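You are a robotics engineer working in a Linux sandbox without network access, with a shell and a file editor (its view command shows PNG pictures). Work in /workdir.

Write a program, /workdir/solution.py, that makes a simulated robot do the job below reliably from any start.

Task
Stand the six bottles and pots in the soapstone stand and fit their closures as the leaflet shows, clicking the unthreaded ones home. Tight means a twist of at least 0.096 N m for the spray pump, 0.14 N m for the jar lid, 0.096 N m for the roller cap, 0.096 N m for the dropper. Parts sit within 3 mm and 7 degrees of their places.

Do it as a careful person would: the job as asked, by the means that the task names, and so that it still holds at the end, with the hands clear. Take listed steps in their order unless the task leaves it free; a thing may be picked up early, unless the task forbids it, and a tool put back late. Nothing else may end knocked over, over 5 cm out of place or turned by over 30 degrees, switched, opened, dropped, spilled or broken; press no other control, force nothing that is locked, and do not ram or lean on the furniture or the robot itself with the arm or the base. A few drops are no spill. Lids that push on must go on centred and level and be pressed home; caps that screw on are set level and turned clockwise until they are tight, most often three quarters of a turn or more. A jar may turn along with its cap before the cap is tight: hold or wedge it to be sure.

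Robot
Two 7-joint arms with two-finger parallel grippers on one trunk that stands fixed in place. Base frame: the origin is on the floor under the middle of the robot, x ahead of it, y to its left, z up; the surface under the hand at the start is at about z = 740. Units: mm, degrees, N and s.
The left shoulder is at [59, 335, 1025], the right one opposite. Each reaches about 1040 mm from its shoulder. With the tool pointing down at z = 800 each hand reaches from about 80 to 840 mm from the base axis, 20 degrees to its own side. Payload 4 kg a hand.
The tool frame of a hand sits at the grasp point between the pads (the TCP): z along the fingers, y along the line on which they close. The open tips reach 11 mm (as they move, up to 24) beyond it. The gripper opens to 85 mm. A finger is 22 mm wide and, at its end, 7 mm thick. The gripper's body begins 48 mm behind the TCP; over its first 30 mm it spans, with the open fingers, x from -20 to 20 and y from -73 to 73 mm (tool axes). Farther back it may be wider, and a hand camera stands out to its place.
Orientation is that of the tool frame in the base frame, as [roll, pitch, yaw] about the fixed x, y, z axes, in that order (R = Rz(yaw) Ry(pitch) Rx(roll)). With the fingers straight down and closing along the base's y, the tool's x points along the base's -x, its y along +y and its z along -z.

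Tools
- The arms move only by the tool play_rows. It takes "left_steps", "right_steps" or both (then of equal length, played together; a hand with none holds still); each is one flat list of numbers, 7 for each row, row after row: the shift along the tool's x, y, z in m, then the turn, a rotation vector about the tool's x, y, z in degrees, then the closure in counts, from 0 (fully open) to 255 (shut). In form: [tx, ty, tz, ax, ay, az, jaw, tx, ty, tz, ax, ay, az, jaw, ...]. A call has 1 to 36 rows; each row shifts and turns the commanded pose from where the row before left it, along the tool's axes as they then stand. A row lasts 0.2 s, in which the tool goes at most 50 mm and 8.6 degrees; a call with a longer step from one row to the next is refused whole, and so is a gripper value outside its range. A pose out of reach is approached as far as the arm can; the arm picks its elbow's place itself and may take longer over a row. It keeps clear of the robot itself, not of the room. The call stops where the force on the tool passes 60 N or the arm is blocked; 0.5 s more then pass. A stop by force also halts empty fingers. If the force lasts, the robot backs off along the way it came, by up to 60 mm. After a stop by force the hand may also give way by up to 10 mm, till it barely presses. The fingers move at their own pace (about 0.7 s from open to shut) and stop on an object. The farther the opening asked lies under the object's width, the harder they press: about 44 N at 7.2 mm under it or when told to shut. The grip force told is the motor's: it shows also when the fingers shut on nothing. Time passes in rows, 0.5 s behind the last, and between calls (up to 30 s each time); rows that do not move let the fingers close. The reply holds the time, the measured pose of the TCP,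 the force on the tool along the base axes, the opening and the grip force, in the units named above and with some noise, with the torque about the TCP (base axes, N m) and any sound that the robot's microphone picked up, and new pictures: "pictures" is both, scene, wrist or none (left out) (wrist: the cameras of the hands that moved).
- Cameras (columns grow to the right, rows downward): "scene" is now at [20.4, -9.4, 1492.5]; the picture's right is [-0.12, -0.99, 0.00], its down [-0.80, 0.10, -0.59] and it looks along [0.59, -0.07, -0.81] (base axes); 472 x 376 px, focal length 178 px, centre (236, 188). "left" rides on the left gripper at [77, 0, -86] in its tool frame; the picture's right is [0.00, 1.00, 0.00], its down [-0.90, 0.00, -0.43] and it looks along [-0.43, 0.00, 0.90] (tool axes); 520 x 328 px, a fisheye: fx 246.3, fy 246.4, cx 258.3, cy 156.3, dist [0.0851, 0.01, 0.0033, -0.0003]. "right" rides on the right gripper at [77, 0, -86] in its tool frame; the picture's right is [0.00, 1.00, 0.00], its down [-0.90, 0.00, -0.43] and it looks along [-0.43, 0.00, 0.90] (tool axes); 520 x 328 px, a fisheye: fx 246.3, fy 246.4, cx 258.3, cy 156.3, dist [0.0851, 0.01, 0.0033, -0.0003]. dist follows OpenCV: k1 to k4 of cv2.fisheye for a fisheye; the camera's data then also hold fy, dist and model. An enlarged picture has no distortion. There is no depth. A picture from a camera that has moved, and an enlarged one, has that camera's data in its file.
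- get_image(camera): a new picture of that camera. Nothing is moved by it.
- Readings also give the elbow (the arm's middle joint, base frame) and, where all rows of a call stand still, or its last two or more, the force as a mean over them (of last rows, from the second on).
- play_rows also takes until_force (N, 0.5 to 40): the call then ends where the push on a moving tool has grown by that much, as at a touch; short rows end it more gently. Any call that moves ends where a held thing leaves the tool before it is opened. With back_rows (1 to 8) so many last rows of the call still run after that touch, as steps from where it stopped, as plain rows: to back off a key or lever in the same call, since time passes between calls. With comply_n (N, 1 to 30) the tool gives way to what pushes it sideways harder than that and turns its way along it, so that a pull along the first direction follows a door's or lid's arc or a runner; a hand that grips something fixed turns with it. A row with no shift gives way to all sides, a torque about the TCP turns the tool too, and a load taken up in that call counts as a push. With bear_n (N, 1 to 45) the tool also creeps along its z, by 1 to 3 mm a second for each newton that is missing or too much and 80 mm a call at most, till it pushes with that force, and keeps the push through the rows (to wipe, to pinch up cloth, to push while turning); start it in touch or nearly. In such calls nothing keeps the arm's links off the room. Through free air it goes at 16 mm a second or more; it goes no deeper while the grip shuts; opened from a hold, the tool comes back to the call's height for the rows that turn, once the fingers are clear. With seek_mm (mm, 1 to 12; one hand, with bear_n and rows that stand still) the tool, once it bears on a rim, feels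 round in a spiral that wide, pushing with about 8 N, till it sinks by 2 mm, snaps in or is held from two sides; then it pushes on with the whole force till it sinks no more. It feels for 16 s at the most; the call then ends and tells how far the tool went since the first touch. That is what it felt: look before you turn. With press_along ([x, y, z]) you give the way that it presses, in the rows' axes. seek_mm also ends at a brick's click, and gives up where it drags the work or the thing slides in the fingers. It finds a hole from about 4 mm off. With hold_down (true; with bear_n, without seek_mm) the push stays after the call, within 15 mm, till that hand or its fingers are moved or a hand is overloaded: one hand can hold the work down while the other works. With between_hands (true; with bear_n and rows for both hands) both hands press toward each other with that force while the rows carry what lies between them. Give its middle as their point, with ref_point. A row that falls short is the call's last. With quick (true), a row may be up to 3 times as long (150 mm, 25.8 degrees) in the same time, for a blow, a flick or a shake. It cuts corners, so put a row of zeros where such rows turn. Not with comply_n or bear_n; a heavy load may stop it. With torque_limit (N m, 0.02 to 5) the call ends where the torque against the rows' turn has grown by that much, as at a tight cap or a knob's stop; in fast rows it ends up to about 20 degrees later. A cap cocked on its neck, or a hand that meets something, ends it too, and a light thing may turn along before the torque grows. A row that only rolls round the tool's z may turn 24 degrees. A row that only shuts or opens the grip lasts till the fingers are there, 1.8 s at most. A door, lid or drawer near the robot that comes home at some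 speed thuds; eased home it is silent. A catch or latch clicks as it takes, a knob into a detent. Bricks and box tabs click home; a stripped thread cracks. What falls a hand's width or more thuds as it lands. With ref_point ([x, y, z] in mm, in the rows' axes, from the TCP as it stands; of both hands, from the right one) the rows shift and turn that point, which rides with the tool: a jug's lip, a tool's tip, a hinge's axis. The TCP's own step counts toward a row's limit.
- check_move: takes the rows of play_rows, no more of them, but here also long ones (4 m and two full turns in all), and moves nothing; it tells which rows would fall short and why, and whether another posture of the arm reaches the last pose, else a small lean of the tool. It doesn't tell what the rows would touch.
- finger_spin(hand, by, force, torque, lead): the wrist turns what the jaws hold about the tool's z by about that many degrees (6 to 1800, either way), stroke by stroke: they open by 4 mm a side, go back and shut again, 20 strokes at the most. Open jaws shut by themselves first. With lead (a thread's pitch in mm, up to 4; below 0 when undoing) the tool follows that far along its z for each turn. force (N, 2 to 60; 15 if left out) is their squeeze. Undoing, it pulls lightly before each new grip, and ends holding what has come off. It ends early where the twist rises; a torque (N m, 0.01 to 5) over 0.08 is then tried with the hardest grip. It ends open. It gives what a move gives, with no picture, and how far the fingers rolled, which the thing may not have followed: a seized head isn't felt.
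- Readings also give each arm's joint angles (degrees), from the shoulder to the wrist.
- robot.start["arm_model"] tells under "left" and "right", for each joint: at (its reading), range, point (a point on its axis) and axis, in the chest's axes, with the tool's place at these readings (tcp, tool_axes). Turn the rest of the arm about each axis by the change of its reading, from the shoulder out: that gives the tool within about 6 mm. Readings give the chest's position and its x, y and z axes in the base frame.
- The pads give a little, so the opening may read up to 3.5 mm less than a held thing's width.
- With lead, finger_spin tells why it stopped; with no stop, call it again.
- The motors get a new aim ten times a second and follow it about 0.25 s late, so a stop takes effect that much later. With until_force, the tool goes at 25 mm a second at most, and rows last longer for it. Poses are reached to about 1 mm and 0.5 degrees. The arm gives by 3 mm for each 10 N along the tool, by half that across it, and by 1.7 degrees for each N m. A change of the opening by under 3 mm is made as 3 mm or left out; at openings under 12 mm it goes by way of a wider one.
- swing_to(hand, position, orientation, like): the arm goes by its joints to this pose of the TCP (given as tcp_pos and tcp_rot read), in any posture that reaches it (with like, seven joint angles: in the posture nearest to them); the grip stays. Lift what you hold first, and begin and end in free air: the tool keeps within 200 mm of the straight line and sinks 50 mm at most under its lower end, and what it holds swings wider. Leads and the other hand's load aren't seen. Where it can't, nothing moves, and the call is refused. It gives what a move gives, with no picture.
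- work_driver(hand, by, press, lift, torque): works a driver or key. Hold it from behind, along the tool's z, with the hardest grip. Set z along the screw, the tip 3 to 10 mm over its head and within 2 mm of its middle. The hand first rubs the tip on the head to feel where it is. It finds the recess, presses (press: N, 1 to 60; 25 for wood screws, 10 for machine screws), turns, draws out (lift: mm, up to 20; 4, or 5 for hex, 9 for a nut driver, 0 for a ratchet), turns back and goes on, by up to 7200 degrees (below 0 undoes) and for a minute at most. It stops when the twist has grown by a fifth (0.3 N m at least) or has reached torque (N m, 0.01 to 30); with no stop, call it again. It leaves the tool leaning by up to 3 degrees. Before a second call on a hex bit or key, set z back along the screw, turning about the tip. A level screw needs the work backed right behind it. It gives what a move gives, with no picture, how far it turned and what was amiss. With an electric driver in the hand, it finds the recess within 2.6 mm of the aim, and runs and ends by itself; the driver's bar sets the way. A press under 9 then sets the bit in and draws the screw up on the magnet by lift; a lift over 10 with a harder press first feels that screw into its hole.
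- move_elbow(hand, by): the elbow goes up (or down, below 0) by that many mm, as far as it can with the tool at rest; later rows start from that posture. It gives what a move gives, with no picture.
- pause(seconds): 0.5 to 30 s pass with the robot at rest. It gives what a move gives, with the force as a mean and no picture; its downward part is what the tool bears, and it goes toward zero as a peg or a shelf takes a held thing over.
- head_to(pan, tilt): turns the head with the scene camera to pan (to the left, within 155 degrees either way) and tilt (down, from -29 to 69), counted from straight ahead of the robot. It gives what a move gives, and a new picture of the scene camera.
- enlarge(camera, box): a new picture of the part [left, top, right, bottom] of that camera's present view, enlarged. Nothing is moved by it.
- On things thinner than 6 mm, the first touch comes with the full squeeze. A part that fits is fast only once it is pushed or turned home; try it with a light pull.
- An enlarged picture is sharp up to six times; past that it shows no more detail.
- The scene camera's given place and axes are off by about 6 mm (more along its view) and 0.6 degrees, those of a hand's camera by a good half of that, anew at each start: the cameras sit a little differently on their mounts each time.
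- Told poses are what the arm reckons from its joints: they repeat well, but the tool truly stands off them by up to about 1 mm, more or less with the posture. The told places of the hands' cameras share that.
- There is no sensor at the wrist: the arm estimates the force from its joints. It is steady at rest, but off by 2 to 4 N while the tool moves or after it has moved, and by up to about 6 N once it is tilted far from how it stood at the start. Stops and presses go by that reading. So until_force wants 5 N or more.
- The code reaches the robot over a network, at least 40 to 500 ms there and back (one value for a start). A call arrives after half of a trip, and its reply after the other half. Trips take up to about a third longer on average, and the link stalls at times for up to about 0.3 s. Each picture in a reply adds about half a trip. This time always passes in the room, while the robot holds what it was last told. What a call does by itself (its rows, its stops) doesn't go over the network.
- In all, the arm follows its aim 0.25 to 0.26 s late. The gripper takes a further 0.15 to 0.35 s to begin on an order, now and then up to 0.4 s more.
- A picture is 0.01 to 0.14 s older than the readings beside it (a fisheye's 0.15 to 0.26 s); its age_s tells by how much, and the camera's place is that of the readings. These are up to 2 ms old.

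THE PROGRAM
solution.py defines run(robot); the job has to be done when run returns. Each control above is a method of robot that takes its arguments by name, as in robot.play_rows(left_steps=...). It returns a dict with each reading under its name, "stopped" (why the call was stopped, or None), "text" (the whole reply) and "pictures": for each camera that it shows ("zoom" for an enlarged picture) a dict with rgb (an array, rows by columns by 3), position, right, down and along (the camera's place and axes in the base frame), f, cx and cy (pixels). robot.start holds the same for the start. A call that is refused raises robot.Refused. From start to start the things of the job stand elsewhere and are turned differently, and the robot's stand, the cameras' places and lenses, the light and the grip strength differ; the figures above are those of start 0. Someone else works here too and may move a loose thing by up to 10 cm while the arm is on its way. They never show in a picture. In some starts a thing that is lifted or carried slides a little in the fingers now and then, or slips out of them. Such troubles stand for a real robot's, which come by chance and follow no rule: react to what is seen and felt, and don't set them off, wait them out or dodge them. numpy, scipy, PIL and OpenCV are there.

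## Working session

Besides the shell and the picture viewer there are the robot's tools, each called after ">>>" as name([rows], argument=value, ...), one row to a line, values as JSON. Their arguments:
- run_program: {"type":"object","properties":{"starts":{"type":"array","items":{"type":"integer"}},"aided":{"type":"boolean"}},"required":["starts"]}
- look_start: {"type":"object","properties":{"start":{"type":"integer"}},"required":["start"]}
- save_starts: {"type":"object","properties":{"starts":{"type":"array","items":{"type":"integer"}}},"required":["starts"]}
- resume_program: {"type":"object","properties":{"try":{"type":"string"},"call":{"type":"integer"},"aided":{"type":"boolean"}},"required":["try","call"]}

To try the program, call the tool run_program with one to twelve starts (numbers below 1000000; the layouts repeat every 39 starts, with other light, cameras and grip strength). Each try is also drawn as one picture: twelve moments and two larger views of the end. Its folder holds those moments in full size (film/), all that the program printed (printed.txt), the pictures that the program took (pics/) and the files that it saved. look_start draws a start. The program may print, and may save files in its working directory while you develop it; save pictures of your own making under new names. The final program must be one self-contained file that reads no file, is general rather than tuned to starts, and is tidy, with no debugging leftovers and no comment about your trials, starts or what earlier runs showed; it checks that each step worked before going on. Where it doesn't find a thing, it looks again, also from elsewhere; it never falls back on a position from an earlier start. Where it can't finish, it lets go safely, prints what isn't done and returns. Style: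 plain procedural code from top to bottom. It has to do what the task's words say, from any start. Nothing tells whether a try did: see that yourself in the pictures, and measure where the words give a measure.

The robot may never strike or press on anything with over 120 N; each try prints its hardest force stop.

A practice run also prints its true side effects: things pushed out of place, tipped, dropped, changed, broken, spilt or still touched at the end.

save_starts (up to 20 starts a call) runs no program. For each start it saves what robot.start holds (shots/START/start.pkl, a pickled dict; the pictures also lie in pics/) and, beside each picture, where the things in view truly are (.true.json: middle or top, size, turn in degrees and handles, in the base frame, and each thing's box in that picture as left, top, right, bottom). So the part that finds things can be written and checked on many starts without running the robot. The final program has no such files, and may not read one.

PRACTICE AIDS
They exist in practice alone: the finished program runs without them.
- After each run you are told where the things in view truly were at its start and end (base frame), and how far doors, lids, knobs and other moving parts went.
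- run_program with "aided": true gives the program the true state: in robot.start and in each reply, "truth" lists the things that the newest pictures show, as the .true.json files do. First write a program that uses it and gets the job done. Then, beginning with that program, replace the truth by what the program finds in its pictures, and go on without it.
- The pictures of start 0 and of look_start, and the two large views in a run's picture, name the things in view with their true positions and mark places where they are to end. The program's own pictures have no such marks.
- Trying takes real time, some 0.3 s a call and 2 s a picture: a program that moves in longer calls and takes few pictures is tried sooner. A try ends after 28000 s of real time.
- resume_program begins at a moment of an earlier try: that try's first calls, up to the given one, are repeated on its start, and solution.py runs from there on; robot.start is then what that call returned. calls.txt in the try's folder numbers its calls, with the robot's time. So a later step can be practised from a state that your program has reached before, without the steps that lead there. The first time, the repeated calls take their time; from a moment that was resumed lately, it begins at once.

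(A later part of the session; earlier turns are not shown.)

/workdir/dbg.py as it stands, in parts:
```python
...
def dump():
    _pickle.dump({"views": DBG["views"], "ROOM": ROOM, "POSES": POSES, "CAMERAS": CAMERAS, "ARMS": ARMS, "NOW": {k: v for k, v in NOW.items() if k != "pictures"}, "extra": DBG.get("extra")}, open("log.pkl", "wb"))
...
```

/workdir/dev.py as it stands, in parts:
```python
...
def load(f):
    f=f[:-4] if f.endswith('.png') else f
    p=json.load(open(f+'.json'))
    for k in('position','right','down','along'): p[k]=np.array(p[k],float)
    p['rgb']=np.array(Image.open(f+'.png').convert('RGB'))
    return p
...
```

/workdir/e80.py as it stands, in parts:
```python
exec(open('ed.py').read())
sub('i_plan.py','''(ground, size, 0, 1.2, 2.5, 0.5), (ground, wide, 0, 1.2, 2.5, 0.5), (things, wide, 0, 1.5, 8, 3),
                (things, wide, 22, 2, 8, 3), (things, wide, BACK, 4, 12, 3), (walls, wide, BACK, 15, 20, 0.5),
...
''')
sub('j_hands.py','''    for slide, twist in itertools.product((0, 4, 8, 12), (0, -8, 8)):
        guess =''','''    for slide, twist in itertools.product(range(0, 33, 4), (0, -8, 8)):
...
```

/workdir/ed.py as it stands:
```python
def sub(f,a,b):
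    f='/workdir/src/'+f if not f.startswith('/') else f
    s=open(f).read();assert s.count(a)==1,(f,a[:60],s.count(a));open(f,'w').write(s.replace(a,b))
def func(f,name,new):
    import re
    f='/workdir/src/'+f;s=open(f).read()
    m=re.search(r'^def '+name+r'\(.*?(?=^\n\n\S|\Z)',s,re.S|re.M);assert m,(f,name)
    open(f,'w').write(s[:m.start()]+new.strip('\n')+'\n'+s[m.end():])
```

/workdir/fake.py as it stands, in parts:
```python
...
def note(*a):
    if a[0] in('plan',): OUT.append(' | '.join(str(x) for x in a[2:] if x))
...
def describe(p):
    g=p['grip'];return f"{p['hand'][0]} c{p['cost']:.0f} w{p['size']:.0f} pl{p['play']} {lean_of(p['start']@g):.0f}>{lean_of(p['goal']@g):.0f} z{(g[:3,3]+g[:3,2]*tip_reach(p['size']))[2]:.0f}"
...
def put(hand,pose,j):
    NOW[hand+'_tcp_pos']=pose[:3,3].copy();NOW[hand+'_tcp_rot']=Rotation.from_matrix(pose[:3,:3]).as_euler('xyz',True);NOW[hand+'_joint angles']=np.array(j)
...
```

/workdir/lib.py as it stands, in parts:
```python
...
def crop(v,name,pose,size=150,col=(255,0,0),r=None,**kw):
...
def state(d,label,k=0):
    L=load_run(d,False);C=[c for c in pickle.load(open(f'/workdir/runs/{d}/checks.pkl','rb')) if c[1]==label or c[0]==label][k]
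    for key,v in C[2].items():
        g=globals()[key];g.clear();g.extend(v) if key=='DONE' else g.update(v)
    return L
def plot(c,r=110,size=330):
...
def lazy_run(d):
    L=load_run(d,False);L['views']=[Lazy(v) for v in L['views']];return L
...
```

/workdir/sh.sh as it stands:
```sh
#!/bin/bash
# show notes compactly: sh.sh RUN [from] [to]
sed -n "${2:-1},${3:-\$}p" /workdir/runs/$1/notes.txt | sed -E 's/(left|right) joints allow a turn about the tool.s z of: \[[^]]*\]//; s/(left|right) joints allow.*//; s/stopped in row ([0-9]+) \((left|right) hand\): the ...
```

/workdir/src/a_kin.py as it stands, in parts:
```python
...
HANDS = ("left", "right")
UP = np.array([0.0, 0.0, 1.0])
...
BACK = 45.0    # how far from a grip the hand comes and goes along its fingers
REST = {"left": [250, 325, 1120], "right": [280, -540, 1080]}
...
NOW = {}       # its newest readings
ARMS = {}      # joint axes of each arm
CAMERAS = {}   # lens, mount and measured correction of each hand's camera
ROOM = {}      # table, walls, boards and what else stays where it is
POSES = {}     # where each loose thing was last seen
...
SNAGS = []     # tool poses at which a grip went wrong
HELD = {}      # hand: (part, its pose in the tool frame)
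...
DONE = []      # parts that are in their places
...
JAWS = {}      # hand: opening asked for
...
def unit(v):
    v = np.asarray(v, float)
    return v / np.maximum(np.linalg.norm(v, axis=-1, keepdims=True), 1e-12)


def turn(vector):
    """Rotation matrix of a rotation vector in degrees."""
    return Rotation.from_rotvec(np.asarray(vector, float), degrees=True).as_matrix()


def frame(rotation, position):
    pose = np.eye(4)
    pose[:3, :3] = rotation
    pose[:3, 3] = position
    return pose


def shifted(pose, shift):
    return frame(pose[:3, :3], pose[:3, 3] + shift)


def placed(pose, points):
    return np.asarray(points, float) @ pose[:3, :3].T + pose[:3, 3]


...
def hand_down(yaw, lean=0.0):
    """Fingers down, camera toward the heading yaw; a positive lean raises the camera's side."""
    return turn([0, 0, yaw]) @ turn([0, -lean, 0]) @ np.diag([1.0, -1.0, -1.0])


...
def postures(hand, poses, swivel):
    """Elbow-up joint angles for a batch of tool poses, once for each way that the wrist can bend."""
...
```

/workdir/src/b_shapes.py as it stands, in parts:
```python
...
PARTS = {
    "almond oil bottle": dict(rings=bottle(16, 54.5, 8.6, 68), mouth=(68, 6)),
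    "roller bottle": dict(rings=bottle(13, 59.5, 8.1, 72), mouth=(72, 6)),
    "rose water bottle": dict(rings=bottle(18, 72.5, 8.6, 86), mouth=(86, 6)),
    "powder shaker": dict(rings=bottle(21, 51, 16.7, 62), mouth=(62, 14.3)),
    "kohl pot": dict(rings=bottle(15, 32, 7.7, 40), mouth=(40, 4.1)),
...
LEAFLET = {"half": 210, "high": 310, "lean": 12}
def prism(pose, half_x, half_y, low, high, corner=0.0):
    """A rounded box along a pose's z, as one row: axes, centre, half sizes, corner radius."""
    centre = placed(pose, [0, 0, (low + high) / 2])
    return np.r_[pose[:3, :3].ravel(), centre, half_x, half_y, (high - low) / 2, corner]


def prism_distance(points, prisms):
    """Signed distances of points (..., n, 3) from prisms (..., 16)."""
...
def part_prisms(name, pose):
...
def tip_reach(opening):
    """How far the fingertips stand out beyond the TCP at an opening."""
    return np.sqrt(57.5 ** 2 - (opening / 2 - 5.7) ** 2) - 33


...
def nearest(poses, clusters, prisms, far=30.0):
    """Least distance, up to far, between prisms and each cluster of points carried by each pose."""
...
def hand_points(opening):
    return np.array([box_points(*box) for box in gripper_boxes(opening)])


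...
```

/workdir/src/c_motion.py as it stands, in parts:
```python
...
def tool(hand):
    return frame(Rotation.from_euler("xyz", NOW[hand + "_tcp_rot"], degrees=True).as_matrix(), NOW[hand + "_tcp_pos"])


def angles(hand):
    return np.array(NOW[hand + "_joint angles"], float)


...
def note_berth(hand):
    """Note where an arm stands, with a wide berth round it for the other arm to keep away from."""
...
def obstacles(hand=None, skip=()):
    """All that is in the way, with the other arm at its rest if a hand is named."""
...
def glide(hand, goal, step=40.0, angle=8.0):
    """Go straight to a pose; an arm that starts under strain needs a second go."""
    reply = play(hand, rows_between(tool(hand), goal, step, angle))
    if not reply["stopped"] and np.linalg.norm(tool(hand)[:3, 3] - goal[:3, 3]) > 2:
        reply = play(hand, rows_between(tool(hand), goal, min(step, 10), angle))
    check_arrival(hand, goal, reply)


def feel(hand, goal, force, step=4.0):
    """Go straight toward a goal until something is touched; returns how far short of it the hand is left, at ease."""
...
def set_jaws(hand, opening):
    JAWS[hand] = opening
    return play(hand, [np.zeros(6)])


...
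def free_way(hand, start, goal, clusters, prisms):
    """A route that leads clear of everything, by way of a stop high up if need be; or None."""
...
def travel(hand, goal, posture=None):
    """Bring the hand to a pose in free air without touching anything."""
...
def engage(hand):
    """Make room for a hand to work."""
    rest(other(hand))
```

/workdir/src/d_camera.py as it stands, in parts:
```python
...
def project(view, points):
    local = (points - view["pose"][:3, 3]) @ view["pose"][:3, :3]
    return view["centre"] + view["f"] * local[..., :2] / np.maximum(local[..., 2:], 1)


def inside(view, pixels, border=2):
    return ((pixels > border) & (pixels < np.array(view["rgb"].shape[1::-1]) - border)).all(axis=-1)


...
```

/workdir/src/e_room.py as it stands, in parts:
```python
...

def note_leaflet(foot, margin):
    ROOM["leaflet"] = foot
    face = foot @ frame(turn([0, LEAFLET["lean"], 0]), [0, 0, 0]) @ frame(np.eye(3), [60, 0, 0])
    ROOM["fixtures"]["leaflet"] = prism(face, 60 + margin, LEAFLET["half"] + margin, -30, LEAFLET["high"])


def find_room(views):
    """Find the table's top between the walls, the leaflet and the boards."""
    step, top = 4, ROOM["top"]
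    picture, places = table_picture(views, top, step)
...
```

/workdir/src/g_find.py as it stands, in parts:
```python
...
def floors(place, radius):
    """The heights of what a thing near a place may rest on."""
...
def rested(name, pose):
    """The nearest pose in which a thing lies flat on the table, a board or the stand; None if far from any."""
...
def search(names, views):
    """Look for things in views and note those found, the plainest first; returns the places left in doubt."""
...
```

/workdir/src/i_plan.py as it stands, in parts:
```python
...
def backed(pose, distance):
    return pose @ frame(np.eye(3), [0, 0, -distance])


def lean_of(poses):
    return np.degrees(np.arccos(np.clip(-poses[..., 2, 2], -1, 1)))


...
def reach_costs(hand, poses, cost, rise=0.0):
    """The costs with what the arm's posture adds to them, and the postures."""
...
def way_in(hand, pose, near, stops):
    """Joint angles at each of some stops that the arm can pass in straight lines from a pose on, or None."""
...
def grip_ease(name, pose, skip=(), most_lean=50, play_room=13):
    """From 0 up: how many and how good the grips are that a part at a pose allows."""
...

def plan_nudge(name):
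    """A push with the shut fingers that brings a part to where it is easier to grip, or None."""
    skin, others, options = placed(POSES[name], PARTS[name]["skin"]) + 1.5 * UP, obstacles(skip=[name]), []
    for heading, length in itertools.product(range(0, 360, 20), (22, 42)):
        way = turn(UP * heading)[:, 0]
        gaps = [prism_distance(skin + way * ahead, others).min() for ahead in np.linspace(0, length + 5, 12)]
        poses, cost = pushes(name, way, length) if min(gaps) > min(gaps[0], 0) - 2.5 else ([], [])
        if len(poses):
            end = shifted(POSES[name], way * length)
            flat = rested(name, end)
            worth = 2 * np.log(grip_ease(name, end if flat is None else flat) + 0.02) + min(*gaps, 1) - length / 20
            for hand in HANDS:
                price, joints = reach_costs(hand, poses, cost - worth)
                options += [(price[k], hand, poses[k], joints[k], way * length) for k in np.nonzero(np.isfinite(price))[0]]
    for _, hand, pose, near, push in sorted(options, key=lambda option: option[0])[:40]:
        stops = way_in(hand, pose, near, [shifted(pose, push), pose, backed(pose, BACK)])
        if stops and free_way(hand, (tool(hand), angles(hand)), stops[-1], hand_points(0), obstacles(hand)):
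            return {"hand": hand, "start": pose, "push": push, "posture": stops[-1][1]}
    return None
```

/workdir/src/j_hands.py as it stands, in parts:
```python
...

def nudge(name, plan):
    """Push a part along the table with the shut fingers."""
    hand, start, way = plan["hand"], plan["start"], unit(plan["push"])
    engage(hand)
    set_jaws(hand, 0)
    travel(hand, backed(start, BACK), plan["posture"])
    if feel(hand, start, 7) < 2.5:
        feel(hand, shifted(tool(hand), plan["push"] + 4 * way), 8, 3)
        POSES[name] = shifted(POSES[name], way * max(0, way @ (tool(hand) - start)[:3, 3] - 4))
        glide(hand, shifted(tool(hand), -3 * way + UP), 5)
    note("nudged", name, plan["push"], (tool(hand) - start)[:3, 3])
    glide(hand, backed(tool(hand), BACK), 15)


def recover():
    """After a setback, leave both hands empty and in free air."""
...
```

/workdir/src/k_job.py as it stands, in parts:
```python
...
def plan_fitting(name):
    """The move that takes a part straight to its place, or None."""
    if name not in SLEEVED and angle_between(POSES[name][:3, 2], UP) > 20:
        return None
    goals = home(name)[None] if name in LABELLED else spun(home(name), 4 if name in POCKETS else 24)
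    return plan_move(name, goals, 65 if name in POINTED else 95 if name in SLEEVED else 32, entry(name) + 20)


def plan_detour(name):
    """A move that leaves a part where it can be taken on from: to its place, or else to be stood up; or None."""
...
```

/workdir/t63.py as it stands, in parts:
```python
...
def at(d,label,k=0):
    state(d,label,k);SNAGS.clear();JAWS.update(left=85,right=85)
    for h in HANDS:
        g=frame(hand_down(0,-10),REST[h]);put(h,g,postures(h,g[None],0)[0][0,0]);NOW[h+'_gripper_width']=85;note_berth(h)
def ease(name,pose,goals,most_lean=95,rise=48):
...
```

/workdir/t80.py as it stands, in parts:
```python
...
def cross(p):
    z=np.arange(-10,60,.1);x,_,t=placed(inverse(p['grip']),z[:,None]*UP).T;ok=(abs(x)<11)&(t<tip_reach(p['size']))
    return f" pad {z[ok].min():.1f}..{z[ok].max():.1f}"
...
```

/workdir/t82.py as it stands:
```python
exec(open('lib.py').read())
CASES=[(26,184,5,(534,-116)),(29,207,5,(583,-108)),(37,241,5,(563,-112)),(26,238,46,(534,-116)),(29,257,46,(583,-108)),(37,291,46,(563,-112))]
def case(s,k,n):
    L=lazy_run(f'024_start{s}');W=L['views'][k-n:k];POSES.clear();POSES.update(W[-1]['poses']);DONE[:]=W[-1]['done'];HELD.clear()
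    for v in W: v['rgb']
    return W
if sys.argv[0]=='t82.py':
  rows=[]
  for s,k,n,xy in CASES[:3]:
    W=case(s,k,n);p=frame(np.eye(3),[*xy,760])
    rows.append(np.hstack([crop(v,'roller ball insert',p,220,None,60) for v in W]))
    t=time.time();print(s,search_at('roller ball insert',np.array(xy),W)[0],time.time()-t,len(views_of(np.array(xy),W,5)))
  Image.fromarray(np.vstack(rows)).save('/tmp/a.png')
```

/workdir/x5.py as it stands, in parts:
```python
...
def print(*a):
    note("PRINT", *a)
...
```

View /tmp/a.png

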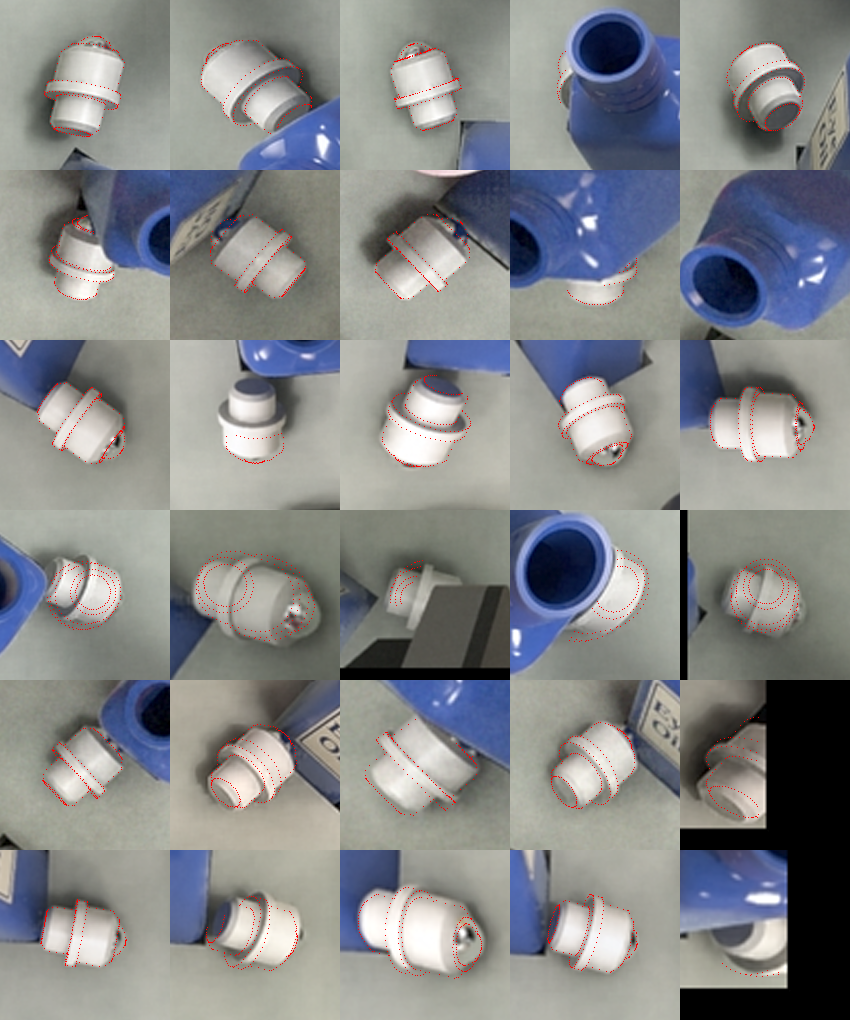

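```bash
cd /workdir && cat t68.py; cat t67.py; cat > t86.py <<'EOF'
import sys
exec(open('t82.py').read().split("if sys.argv[0]=='t82.py'")[0])
n='roller ball insert';S={}
for s,k,c,xy in CASES[:3]:
    W=case(s,k,c);POSES.pop(n,None);search([n],W)
    S[f'ins{s}']=(n,dict(ROOM=dict(ROOM),POSES=dict(POSES),DONE=list(DONE),ARMS=dict(ARMS),CAMERAS=dict(CAMERAS)))
def keep(key,d,label,k,n,pose=None):
    state(d,label,k)
    if pose is not None: POSES[n]=pose
    S[key]=(n,dict(ROOM=dict(ROOM),POSES=dict(POSES),DONE=list(DONE),ARMS=dict(ARMS),CAMERAS=dict(CAMERAS)))
keep('kohl31a','024_start31','begin kohl stick',0,'kohl stick')
keep('kohl31b','024_start31','begin kohl stick',1,'kohl stick')
keep('rose38a','024_start38','begin rose water bottle',0,'rose water bottle')
keep('rose38b','024_start38','begin rose water bottle',1,'rose water bottle')
pickle.dump(S,open('hard.pkl','wb'))
EOF
python3 t86.py; W=150 ./sh.sh 024_start38 | grep -E "rose" | head -30;  W=150 ./sh.sh 024_start31 | grep -E "kohl stick" | head -24
```

```text
exec(open('t63.py').read().split("if sys.argv[0]=='t63.py'")[0])
ims=[]
for d,label,k,n in (('024_start31','begin kohl stick',0,'kohl stick'),('024_start31','begin kohl stick',1,'kohl stick'),('024_start38','begin rose water bottle',1,'rose water bottle')):
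    at(d,label,k);print(POSES[n].round(2)[:3],ROOM['leaflet'][:3,3],ROOM['high'],[ (p[:2,3].round()) for p in ROOM['boards'].values()])
    ims.append(plot(POSES[n][:3,3],130,400))
L=lazy_run('024_start31');v=[v for v in L['views'] if v['n']>=1296 and v['tag']=='kohl stick'][3];v['rgb'];a=cv2.resize(v['rgb'],(400,400))
L=lazy_run('024_start38');vs=[v for v in L['views'] if v['tag']=='rose water bottle'][:2]
Image.fromarray(np.vstack([np.hstack(ims),np.hstack([a]+[cv2.resize(v['rgb'],(400,400)) for v in vs])])).save('/tmp/p.png')
exec(open('t63.py').read().split("if sys.argv[0]=='t63.py'")[0])
at('021_start20','begin spray nozzle',1);n='spray nozzle'
print(POSES[n],ROOM['leaflet'],ROOM['boards'])
Image.fromarray(plot(POSES[n][:3,3],120,500)).save('/tmp/p.png')
skin, others = placed(POSES[n], PARTS[n]["skin"]) + 1.5 * UP, obstacles(skip=[n])
for heading in range(0,360,20):
    way = turn(UP * heading)[:, 0]
    gaps = [prism_distance(skin + way * ahead, others).min() for ahead in np.linspace(0, 27, 12)]
    P,c=pushes(n,way,22)
    print(heading,np.round([gaps[0],min(gaps)],1),len(P),[np.isfinite(reach_costs(h,P,c)[0]).sum() for h in HANDS] if len(P) else '')
t=time.time();print(grip_ease(n,POSES[n],(),65,7),len(grip_table(n)[0]));p=plan_detour(n);print(time.time()-t,p and describe(p))
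t=time.time();p=plan_nudge(n);print(time.time()-t,p and (p['push'],lean_of(p['start'])))
263 421s v90 inspect rose water bottle 0.42 <[837.3 173. 763. ] t90.9> (0.42 0.42)
263 421s v90 plan rose water bottle None
263 421s v90 SETBACK rose water bottle there is no way to grip the rose water bottle
263 421s v90 PRINT Setback: there is no way to grip the rose water bottle.
286 460s v97 inspect rose water bottle 0.40 <[837.3 173. 763.2] t91.0> (0.40 0.40)
286 460s v97 plan rose water bottle None
286 460s v97 SETBACK rose water bottle there is no way to grip the rose water bottle
286 460s v97 PRINT Setback: there is no way to grip the rose water bottle.
308 498s v104 inspect rose water bottle 0.42 <[837.4 173.1 762.7] t90.9> (0.42 0.42)
308 498s v104 plan rose water bottle None
308 498s v104 SETBACK rose water bottle there is no way to grip the rose water bottle
308 498s v104 PRINT Setback: there is no way to grip the rose water bottle.
628 1087s v174 spin 2.00 2 [-1.1 0.41 6.65] the twist at the wrist rose to the torque asked for
630 1100s v174 spin 2.00 2 [-0.33 0.27 6.05] the twist at the wrist rose to the torque asked for
703 1269s v188 spin 87.00 3 [-0.47 0.12 6.47] the twist at the wrist rose to the torque asked for
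705 1284s v188 spin 2.00 2 [0.39 0.62 6.07] the twist at the wrist rose to the torque asked for
854 1536s v214 spin 87.00 3 [-0.77 0.93 4.29] the twist at the wrist rose to the torque asked for
856 1552s v214 spin 3.00 2 [0.4 0.11 4.49] the twist at the wrist rose to the torque asked for
1046 1836s v255 PRINT Not done: rose water bottle, spray pump, spray nozzle, spray cap.
1208 2397s v283 inspect kohl stick 0.45 <[799.6 -382.7 746.9] t90.0> (0.45 0.45)
1208 2397s v283 plan kohl stick None
1208 2397s v283 plan kohl stick nudge r [-11. 19. 0.] lean 20
1213 2417s v283 nudged kohl stick [-11. 19.05 0. ] [-12.47 20.29 0.88]
1226 2438s v287 inspect kohl stick 0.46 <[791.5 -369.8 748.5] t92.8> (-0.11 0.46)
1226 2438s v287 plan kohl stick None
1226 2438s v287 plan kohl stick nudge r [-4. 22. 0.] lean 20
1233 2462s v287 nudged kohl stick [-3.82 21.67 0. ] [-3.84 22.7 1.58]
1246 2477s v291 inspect kohl stick 0.53 <[789.7 -355.2 748.8] t93.2> (0.03 0.53)
1246 2477s v291 plan kohl stick None
1246 2477s v291 plan kohl stick nudge r [-4. 22. 0.] lean 20
1253 2496s v291 nudged kohl stick [-3.82 21.67 0. ] [-3.04 22.7 1.28]
1266 2511s v295 inspect kohl stick 0.58 <[788.6 -339.9 748.7] t93.0> (0.01 0.58)
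1266 2511s v295 plan kohl stick None
1266 2511s v295 plan kohl stick nudge r [-4. 22. 0.] lean 20
1275 2542s v295 nudged kohl stick [-3.82 21.67 0. ] [-3.21 23.37 0.68]
1291 2572s v299 inspect kohl stick 0.53 <[790.2 -336.1 748.4] t92.9> (-0.17 0.53)
1291 2572s v299 plan kohl stick None
1291 2572s v299 SETBACK kohl stick there is no way to grip the kohl stick
1291 2572s v299 PRINT Setback: there is no way to grip the kohl stick.
1313 2611s v306 inspect kohl stick 0.59 <[790.1 -336.1 748.7] t93.0> (0.59 0.59)
1313 2611s v306 plan kohl stick None
1313 2611s v306 SETBACK kohl stick there is no way to grip the kohl stick
1313 2611s v306 PRINT Setback: there is no way to grip the kohl stick.
```

```bash
cd /workdir && python3 t68.py
```

```text
[[  -0.     -0.95   -0.31  798.77]
 [  -0.     -0.31    0.95 -382.91]
 [  -1.      0.     -0.    747.  ]] [789.79 -95.62 740.02] [968.92 472.55] [array([613., 189.]), array([ 613., -412.])]
[[   0.02   -0.89   -0.46  790.17]
 [  -0.05   -0.46    0.88 -336.14]
 [  -1.      0.     -0.05  748.41]] [789.79 -95.62 740.02] [968.92 472.55] [array([613., 189.]), array([ 613., -412.])]
[[  0.23   0.2    0.95 837.35]
 [  0.75   0.59  -0.3  173.01]
 [ -0.62   0.78  -0.02 762.96]] [835.64 -63.53 740.01] [1015.28  521.51] [array([664., 237.]), array([ 663., -362.])]
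```

View /tmp/p.png

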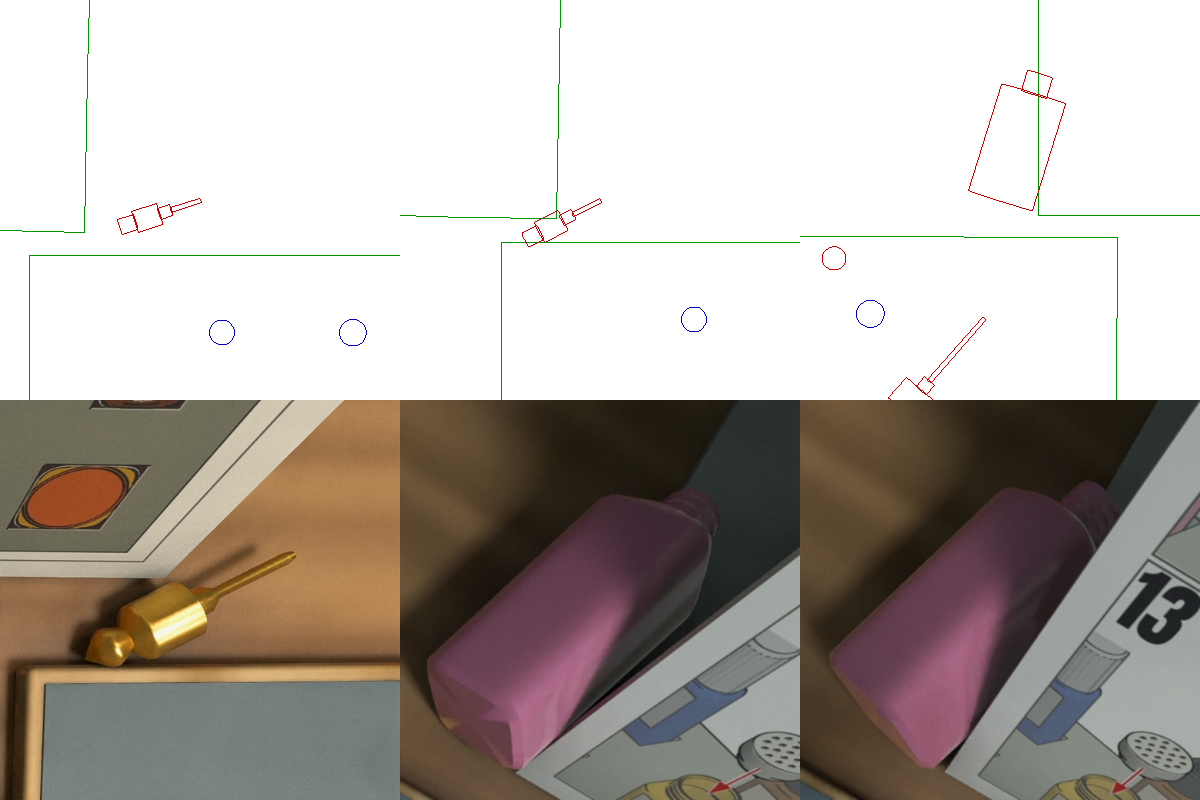

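```bash
cd /workdir && cat src/g_look.py | sed -n '/def measure_room/,$p'; cat > t87.py <<'EOF'
exec(open('lib.py').read())
L=lazy_run('024_start38');c=np.array([880,140,790.]);C=[]
for v in L['views']:
    if v['hand'] and v['n']<400:
        p=project(v,c)
        if 30<p[0]<v['cx']*2-30 and 0<p[1]:
            v['rgb']
            if inside(v,p,20): C.append(v)
print(len(C),[v['pose'][:3,3].round() for v in C][:30])
C.sort(key=lambda v:-(v['pose'][1,3]-140)/np.linalg.norm(v['pose'][:3,3]-c))
ims=[(255*(crop(v,'rose water bottle',frame(np.eye(3),c-[0,0,43]),330,None,110)/255)**.7).astype('u1') for v in C[:12:2]]
Image.fromarray(np.vstack([np.hstack(ims[:3]),np.hstack((ims*2)[3:6])])).save('/tmp/a.png')
EOF
python3 t87.py | sed 's/array//g' | cut -c1-600
```

```text
def measure_room(views):
    """Correct by the hands' views where the boards, the walls and the leaflet are."""
    drift = np.zeros(3)
    for key, rough in ROOM["boards"].items():
        ROOM["boards"][key] = fit("board", rough, views, (30, 20, 12, 6, 3, 1.5), (30, 30, 0.1, 0.03, 0.03, 3))
        ROOM["fixtures"][key] = prism(ROOM["boards"][key], *BOARD["half"], -BOARD["high"], 0)
        drift[:2] += (ROOM["boards"][key] - rough)[:2, 3] / 2
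    for name in ("back wall", "left wall", "window sill"):
        ROOM["fixtures"][name][9:12] += drift
    ROOM.update(low=ROOM["low"] + drift[:2], high=ROOM["high"] + drift[:2])
    foot = fit("leaflet", shifted(ROOM["leaflet"], drift), views, (30, 20, 12, 6, 3, 1.5), (30, 30, 0.1, 0.05, 0.05, 2))
    note_leaflet(foot, 2 if support("leaflet", foot, views)[0] > 0.15 else 12)


def look_round(pan):
    """The head camera's views of the table, with the head turned on by some angle."""
    ahead, tilt = NOW["head pan, tilt"]
    whole = make_view(call("head_to", pan=ahead + pan, tilt=tilt)["pictures"]["scene"])
    views = [whole]
    for y in (300, -100, -500):
        pixels = project(whole, ball(np.array([600, y, ROOM["top"]]), 330)[[0, 1, 3, 4]])
        box = np.clip([pixels.min(axis=0), pixels.max(axis=0)], 0, whole["rgb"].shape[1::-1])
        views.append(make_view(call("enlarge", camera="scene", box=box.astype(int).ravel().tolist())["pictures"]["zoom"]))
    return views


def begin(robot):
    LINK["robot"] = robot
    NOW.update(robot.start)
    learn_arms(robot.start)
    learn_cameras(robot.start)
    for shape in PARTS.values():
        prepare_shape(shape)
    ROOM.update(top=TABLE, boards={}, berths={}, fixtures={"trunk": block([-200, -200, 0], [90, 200, 1600]),
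                                                           "table": block([150, -2000, 0], [2000, 2000, TABLE + 150]),
                                                           "shelf": block([-500, -2000, SHELF], [2000, 2000, 2500])})
    JAWS.update(left=85, right=85)
    for hand in HANDS:
        note_berth(hand)Traceback (most recent call last):
  File "/workdir/t87.py", line 6, in <module>
    if 30<p[0]<v['cx']*2-30 and 0<p[1]:
               ~^^^^^^
  File "<string>", line 87, in __missing__
KeyError: 'cx'
```

View /tmp/a.png

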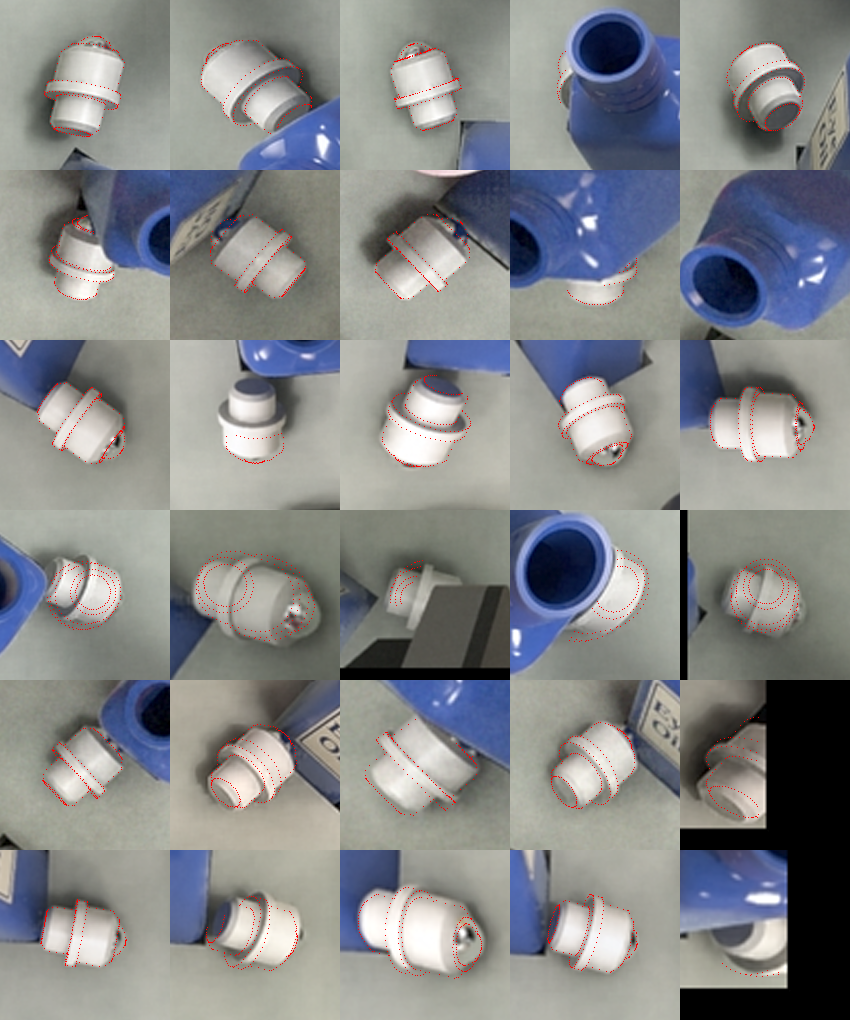

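```bash
cd /workdir && cat > t87.py <<'EOF'
exec(open('lib.py').read())
L=lazy_run('024_start38');c=np.array([880,140,790.]);C=[]
for v in L['views']:
    if v['hand'] and v['n']<400 and v['pose'][1,3]>150:
        v['rgb']
        if inside(v,project(v,c),20): C.append(v)
C.sort(key=lambda v:-(v['pose'][1,3]-140)/np.linalg.norm(v['pose'][:3,3]-c))
print(len(C),[v['pose'][:3,3].round() for v in C][:12])
ims=[(255*(crop(v,'rose water bottle',frame(np.eye(3),c-[0,0,43]),330,None,110)/255)**.7).astype('u1') for v in C[:6]]
Image.fromarray(np.vstack([np.hstack(ims[:3]),np.hstack((ims*2)[3:6])])).save('/tmp/b.png')
EOF
python3 t87.py | sed 's/array//g' | cut -c1-600
```

```text
14 [([ 782.,  373., 1090.]), ([846., 217., 967.]), ([846., 217., 966.]), ([846., 217., 966.]), ([780., 218., 944.]), ([781., 216., 944.]), ([780., 215., 946.]), ([822., 193., 966.]), ([822., 192., 967.]), ([822., 192., 967.]), ([ 782.,  177., 1090.]), ([813., 159., 967.])]
```

View /tmp/b.png

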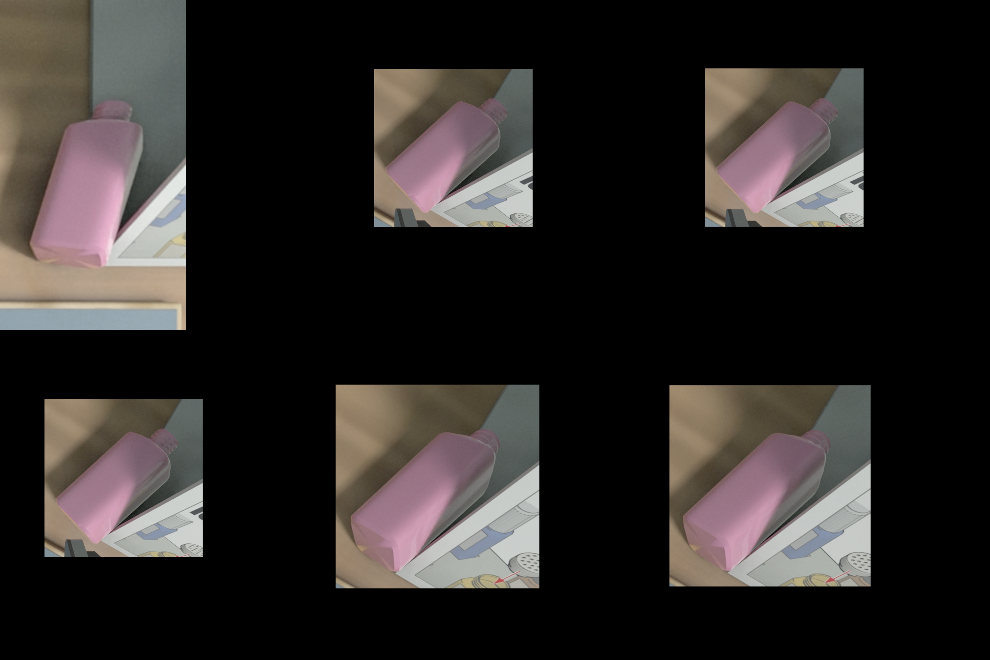

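```bash
cd /workdir && cat > t87.py <<'EOF'
exec(open('lib.py').read())
ims=[]
for d in ('024_start38','024_start31','024_start2'):
  L=lazy_run(d);F=ROOM['leaflet']
  for side in (1,-1):
    c=placed(F,[90,side*190,40.]);C=[]
    for v in L['views']:
        if v['hand'] and v['n']<400 and side*(v['pose'][1,3]-c[1])>60 and v['pose'][0,3]>c[0]-300:
            v['rgb']
            if inside(v,project(v,c),20): C.append(v)
    C.sort(key=lambda v:-side*(v['pose'][1,3]-c[1])/np.linalg.norm(v['pose'][:3,3]-c))
    if C:
        v=C[0];print(d,(v['pose'][:3,3]-F[:3,3]).round());im=(255*(v['rgb']/255)**.7).astype('u1')
        for a,b in (([0,210,0],[200,210,0]),([0,-210,0],[200,-210,0])):
            for p in project(v,placed(F,np.linspace(a,b,11))): cv2.circle(im,tuple(p.round().astype(int).tolist()),2,(255,0,0),-1)
        ims.append(cv2.resize(im,(440,int(440*im.shape[0]/im.shape[1]))));ims[-1]=np.pad(ims[-1][:400],((0,400-min(400,len(ims[-1]))),(0,0),(0,0)))
ims=(ims*2)[:6]
Image.fromarray(np.vstack([np.hstack(ims[:3]),np.hstack(ims[3:])])).save('/tmp/b.png')
EOF
python3 t87.py | sed 's/array//g' | cut -c1-600
```

```text
024_start38 [ -56. -423.  350.]
024_start31 [-63. 411. 350.]
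024_start31 [ -66. -257.  350.]
024_start2 [ -56. -422.  351.]
```

View /tmp/b.png

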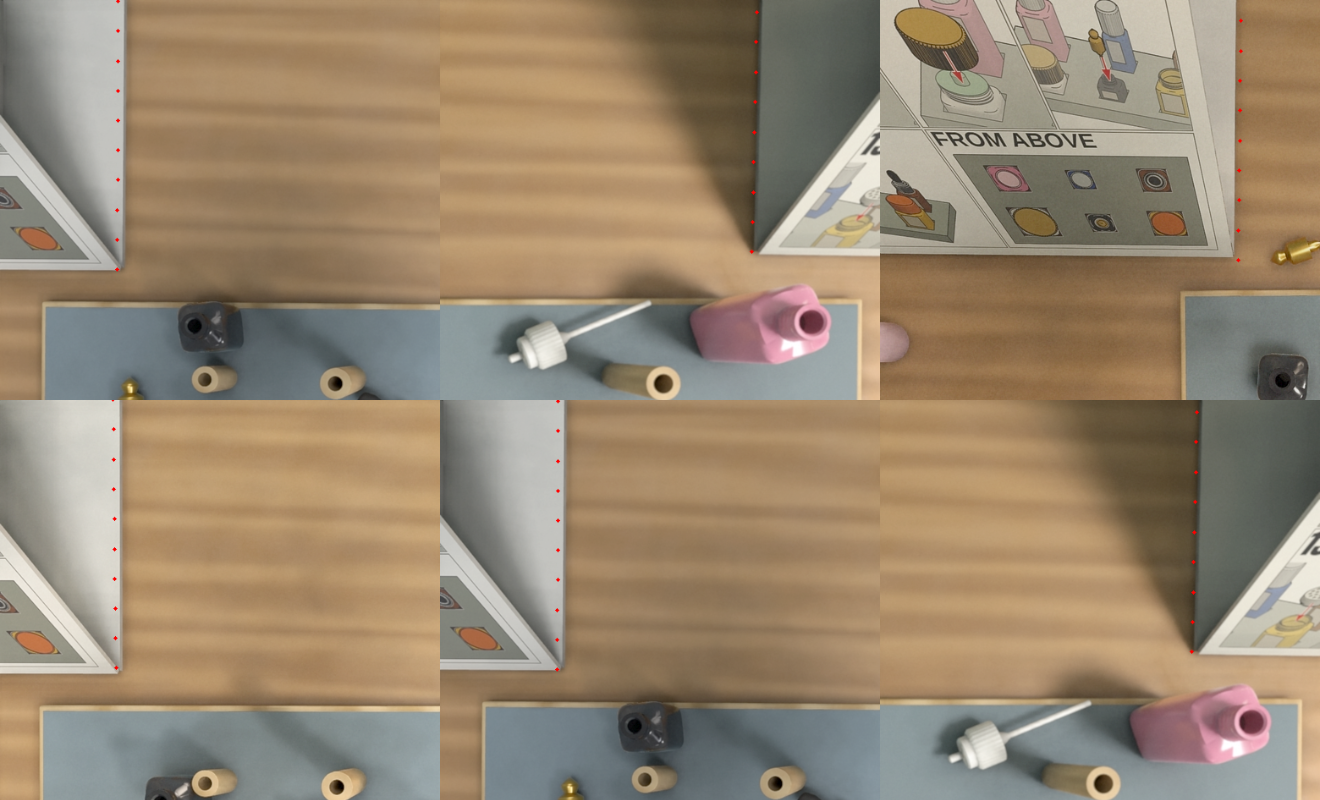

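```bash
cd /workdir && grep -n "leaflet" src/*.py | grep -v "^src/e_room" | cut -c1-170; cat > e83.py <<'EOF'
exec(open('ed.py').read())
func('e_room.py','note_leaflet','''
def note_leaflet(foot, margin):
    """Note the leaflet's holder: a leaning card on a flat foot, and whatever may prop up its middle."""
    ROOM["leaflet"] = foot
    face, half = foot @ frame(turn([0, LEAFLET["lean"], 0]), [0, 0, 0]), LEAFLET["half"] + margin
    for name, pose, depth, wide, high in (("leaflet", face, 8, half, LEAFLET["high"]), ("leaflet's foot", foot, 100, half, 4),
                                          ("leaflet's prop", face, 60, half - 80, LEAFLET["high"])):
        ROOM["fixtures"][name] = prism(pose @ frame(np.eye(3), [depth, 0, 0]), depth + margin, wide, -30, high)
''')
func('i_plan.py','pushes','''
def pushes(name, way, aside, length):
    """Tool poses from which the shut fingers can push a part some length along a level way, and a cost for each."""
    skin, middle = placed(POSES[name], PARTS[name]["skin"]), placed(POSES[name], PARTS[name]["middle"])
    fingers, others, own = hand_points(0), obstacles(skip=[name]), np.array(part_prisms(name, POSES[name]))
    heading, poses, costs = np.degrees(np.arctan2(way[1], way[0])), [], []
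    levels = [level for level in floors(middle, 60) if skin[:, 2].min() - 2 < level < skin[:, 2].max() - 6]
    for yaw, lean, level in itertools.product(range(0, 360, 90), (0, 20, -20, 35, -35), levels):
        tip = np.array([*middle[:2], level + 2.5 + 11 * abs(np.sin(np.radians(lean)))]) + aside * np.cross(UP, way)
        pose = backed(frame(hand_down(heading + yaw, lean), tip), tip_reach(0))
        line = np.array([shifted(pose, -back * way) for back in np.arange(90, -40, -1.5)])
        touching = nearest(line, fingers[:4], own, 4).min(axis=1) < 3
        start = line[touching.argmax() - 1]
        path = [shifted(start, way * ahead) for ahead in np.linspace(0, length + 4, 8)] + [backed(start, back) for back in (20, BACK)]
        gaps = nearest(np.array(path), fingers, others, 8)
        if touching.any() and gaps.min() > 1.5 and nearest(np.array(path[-2:] + [start]), fingers, own, 4).min() > 2:
            poses.append(start)
            costs.append(abs(lean) / 12 + (level - skin[:, 2].min()) / 5 - gaps[:, 4:].min() / 4)
    return np.array(poses).reshape(-1, 4, 4), np.array(costs)


def shoved(name, start, push):
    """Where the shut fingers, going some way from a pose, leave a part as it slides and turns; None if it gets jammed."""
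    pose, shape, others = POSES[name], PARTS[name], obstacles(skip=[name])
    gaps = prism_distance(placed(pose, shape["skin"]) + 1.5 * UP, others).min(axis=1)
    others, sunk = others[gaps < 60], np.r_[np.minimum(gaps[gaps < 60], 0), 0]
    for share in np.repeat(np.linspace(0, 1, 16), 3):
        prisms = np.r_[others, [prism(shifted(start, share * push), 11, 7.3, tip_reach(0) - 50, tip_reach(0) + 1.5)]]
        skin, middle = placed(pose, shape["skin"]) + 1.5 * UP, placed(pose, shape["middle"])
        gaps = prism_distance(skin, prisms) - sunk[:, None]
        row, point = np.unravel_index(gaps.argmin(), gaps.shape)
        if gaps.min() < 0:
            ahead, behind = prism_distance(skin[point] + [[[1, 0, 0], [0, 1, 0]], [[-1, 0, 0], [0, -1, 0]]], prisms[row])
            normal = unit(np.r_[ahead - behind, 0] + 0.01 * unit(push))
            lever, spread = np.cross(skin[point] - middle, normal)[2], (0.5 * shape["extent"]) ** 2
            slide = min(-gaps.min(), 3) / (1 + lever ** 2 / spread)
            pose = frame(turn(UP * np.degrees(slide * lever / spread)), middle + slide * normal) @ shifted(pose, -middle)
    return pose if gaps.min() > -1.5 else None


def prospect(name, pose):
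    """How good it is for a part to lie at a pose: easy to grip, or at least in the open and within easy reach."""
    flat = rested(name, pose)
    pose = pose if flat is None else flat
    room = prism_distance(placed(pose, PARTS[name]["skin"]), obstacles(skip=[name, "table", "stand", *ROOM["boards"]])).min()
    return (2 * np.log(grip_ease(name, pose) + 0.3 * grip_ease(name, pose, (), 65, 7) + 0.02) + min(room, 40) / 10
            - max(0, np.linalg.norm(placed(pose, PARTS[name]["middle"])[:2]) - 760) / 30)
''')
func('i_plan.py','plan_nudge','''
def plan_nudge(name):
    """A push with the shut fingers that brings a part to where it is easier to grip, or None."""
    skin, options = placed(POSES[name], PARTS[name]["skin"] - PARTS[name]["middle"]) - POSES[name][:3, 3], []
    for heading, length, end in itertools.product(range(0, 360, 20), (22, 42), (0, 3, 97)):
        way = turn(UP * heading)[:, 0]
        poses, cost = pushes(name, way, np.percentile(skin @ np.cross(UP, way), end) if end else 0, length)
        for snag in SNAGS:
            cost = cost + 8 * (np.linalg.norm(poses[:, :3, 3] - snag[:3, 3], axis=1) < 10)
        choices = [(price[k], hand, poses[k], joints[k]) for hand in HANDS for price, joints in [reach_costs(hand, poses, cost)]
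                   for k in np.nonzero(np.isfinite(price))[0]]
        for price, hand, pose, near in sorted(choices, key=lambda choice: choice[0])[:1]:
            rest = shoved(name, pose, way * (length + 4))
            if rest is not None:
                options.append((price + length / 20 + (end > 0) - prospect(name, rest), hand, pose, near, way * length, rest))
    for _, hand, pose, near, push, rest in sorted(options, key=lambda option: option[0])[:40]:
        stops = way_in(hand, pose, near, [shifted(pose, push), pose, backed(pose, BACK)])
        if stops and free_way(hand, (tool(hand), angles(hand)), stops[-1], hand_points(0), obstacles(hand)):
            return {"hand": hand, "start": pose, "push": push, "rest": rest, "posture": stops[-1][1]}
    return None
''')
func('j_hands.py','nudge','''
def nudge(name, plan):
    """Push a part along the table with the shut fingers; the same push is not tried again."""
    hand, start, way = plan["hand"], plan["start"], unit(plan["push"])
    SNAGS.append(start)
    engage(hand)
    set_jaws(hand, 0)
    travel(hand, backed(start, BACK), plan["posture"])
    if feel(hand, start, 7) < 2.5:
        if feel(hand, shifted(tool(hand), plan["push"] + 4 * way), 8, 3) < np.linalg.norm(plan["push"]) / 2:
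            POSES[name] = plan["rest"]
        glide(hand, shifted(tool(hand), -3 * way + UP), 5)
    note("nudged", name, plan["push"], (tool(hand) - start)[:3, 3])
    glide(hand, backed(tool(hand), BACK), 15)
''')
EOF
python3 e83.py; cat > t88.py <<'EOF'
import sys
exec(open('t63.py').read().split("if sys.argv[0]=='t63.py'")[0])
S=pickle.load(open('hard.pkl','rb'))
def hard(key):
    n,D=S[key]
    for k,v in D.items():
        g=globals()[k];g.clear();g.extend(v) if k=='DONE' else g.update(v)
    note_leaflet(ROOM['leaflet'],2);HELD.clear();SNAGS.clear();JAWS.update(left=85,right=85)
    for h in HANDS:
        g=frame(hand_down(0,-10),REST[h]);put(h,g,postures(h,g[None],0)[0][0,0]);NOW[h+'_gripper_width']=85;note_berth(h)
    return n
if sys.argv[0]=='t88.py':
  rows=[]
  for key in sys.argv[1:]:
    n=hard(key);c=POSES[n][:3,3];ims=[]
    for step in range(4):
        t=time.time();p=plan_fitting(n);d=None if p else plan_detour(n);t1=time.time()-t;q=None if p or d else plan_nudge(n)
        print(key,p and describe(p),d and describe(d),q and (q['hand'],q['push'].round(),round(lean_of(q['start'])),round(prospect(n,POSES[n]),1),round(prospect(n,q['rest']),1)),round(t1),round(time.time()-t))
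        im=plot(c,110,300);ims.append(im)
        if not q: break
        P=lambda p:(np.array([c[1]-p[...,1],c[0]-p[...,0]]).T*300/220+150).round().astype(np.int32)
        f=placed(q['start'],np.array([[11,7.3,tip_reach(0)],[-11,7.3,tip_reach(0)],[-11,-7.3,tip_reach(0)],[11,-7.3,tip_reach(0)]]))
        cv2.polylines(im,[P(f),P(f+q['push'])],True,(0,0,0),1);SNAGS.append(q['start'])
        r=rested(n,q['rest']);POSES[n]=q['rest'] if r is None else r
    rows.append(np.hstack((ims+[ims[0]*0]*4)[:4]))
  Image.fromarray(np.vstack(rows)).save(f'/tmp/n_{sys.argv[1]}.png')
EOF
(python3 t88.py kohl31a kohl31b rose38a > /tmp/o1 2>&1 &  python3 t88.py ins26 ins29 ins37 > /tmp/o2 2>&1; wait); cat /tmp/o1 /tmp/o2 | sed 's/array//; s/np.float64//g'
```

```text
src/b_shapes.py:69:# In the leaflet's order: what each closure goes on, its height on that when home, and its twist in N m if threaded.
src/f_edges.py:11:    """The top edges of the stand with its empty pockets or of a board, or the leaflet's lower edges."""
src/f_edges.py:12:    if name == "leaflet":
src/f_edges.py:116:                "leaflet": np.array([0.3, -0.7, -1])}.get(name)
src/g_find.py:282:    behind, aside, _ = placed(inverse(ROOM["leaflet"]), grid).transpose(2, 0, 1)
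src/g_look.py:89:    """Correct by the hands' views where the boards, the walls and the leaflet are."""
src/g_look.py:98:    foot = fit("leaflet", shifted(ROOM["leaflet"], drift), views, (30, 20, 12, 6, 3, 1.5), (30, 30, 0.1, 0.05, 0.05, 2))
src/g_look.py:99:    note_leaflet(foot, 2 if support("leaflet", foot, views)[0] > 0.15 else 12)
kohl31a None None ('right', ([32., 27.,  0.]), 20, (-8.9), (-0.9)) 1 51
kohl31a r c13 w14 pl13 60>30 z31 None None 1 1
kohl31b None None ('right', ([-11.,  19.,   0.]), 20, (-10.0), (-9.2)) 0 34
kohl31b None None None 0 29
rose38a None None ('left', ([ -4., -22.,   0.]), 20, (-12.3), (-12.5)) 1 40
rose38a None None ('left', ([21., -8.,  0.]), 20, (-12.5), (-13.2)) 0 15
rose38a None None ('left', ([-17., -14.,   0.]), 35, (-13.2), (-13.1)) 0 15
rose38a None None None 0 14
ins26 None None ('right', ([-4., 22.,  0.]), 20, (-7.3), (-0.0)) 1 24
ins26 None r c9 w17 pl13 10>10 z14 None 2 2
ins29 None None ('right', ([ -4., -22.,   0.]), 20, (0.2), (-1.3)) 0 22
ins29 None r c8 w17 pl13 10>10 z5 None 1 1
ins37 None r c10 w17 pl13 25>25 z9 None 4 4
```

```bash
cd /workdir && python3 -c "
from PIL import Image;import numpy as np
Image.fromarray(np.vstack([np.array(Image.open('/tmp/n_kohl31a.png')),np.array(Image.open('/tmp/n_ins26.png'))[:,:,:]])[:1500]).save('/tmp/a.png')"
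```

```text
(no output)
```

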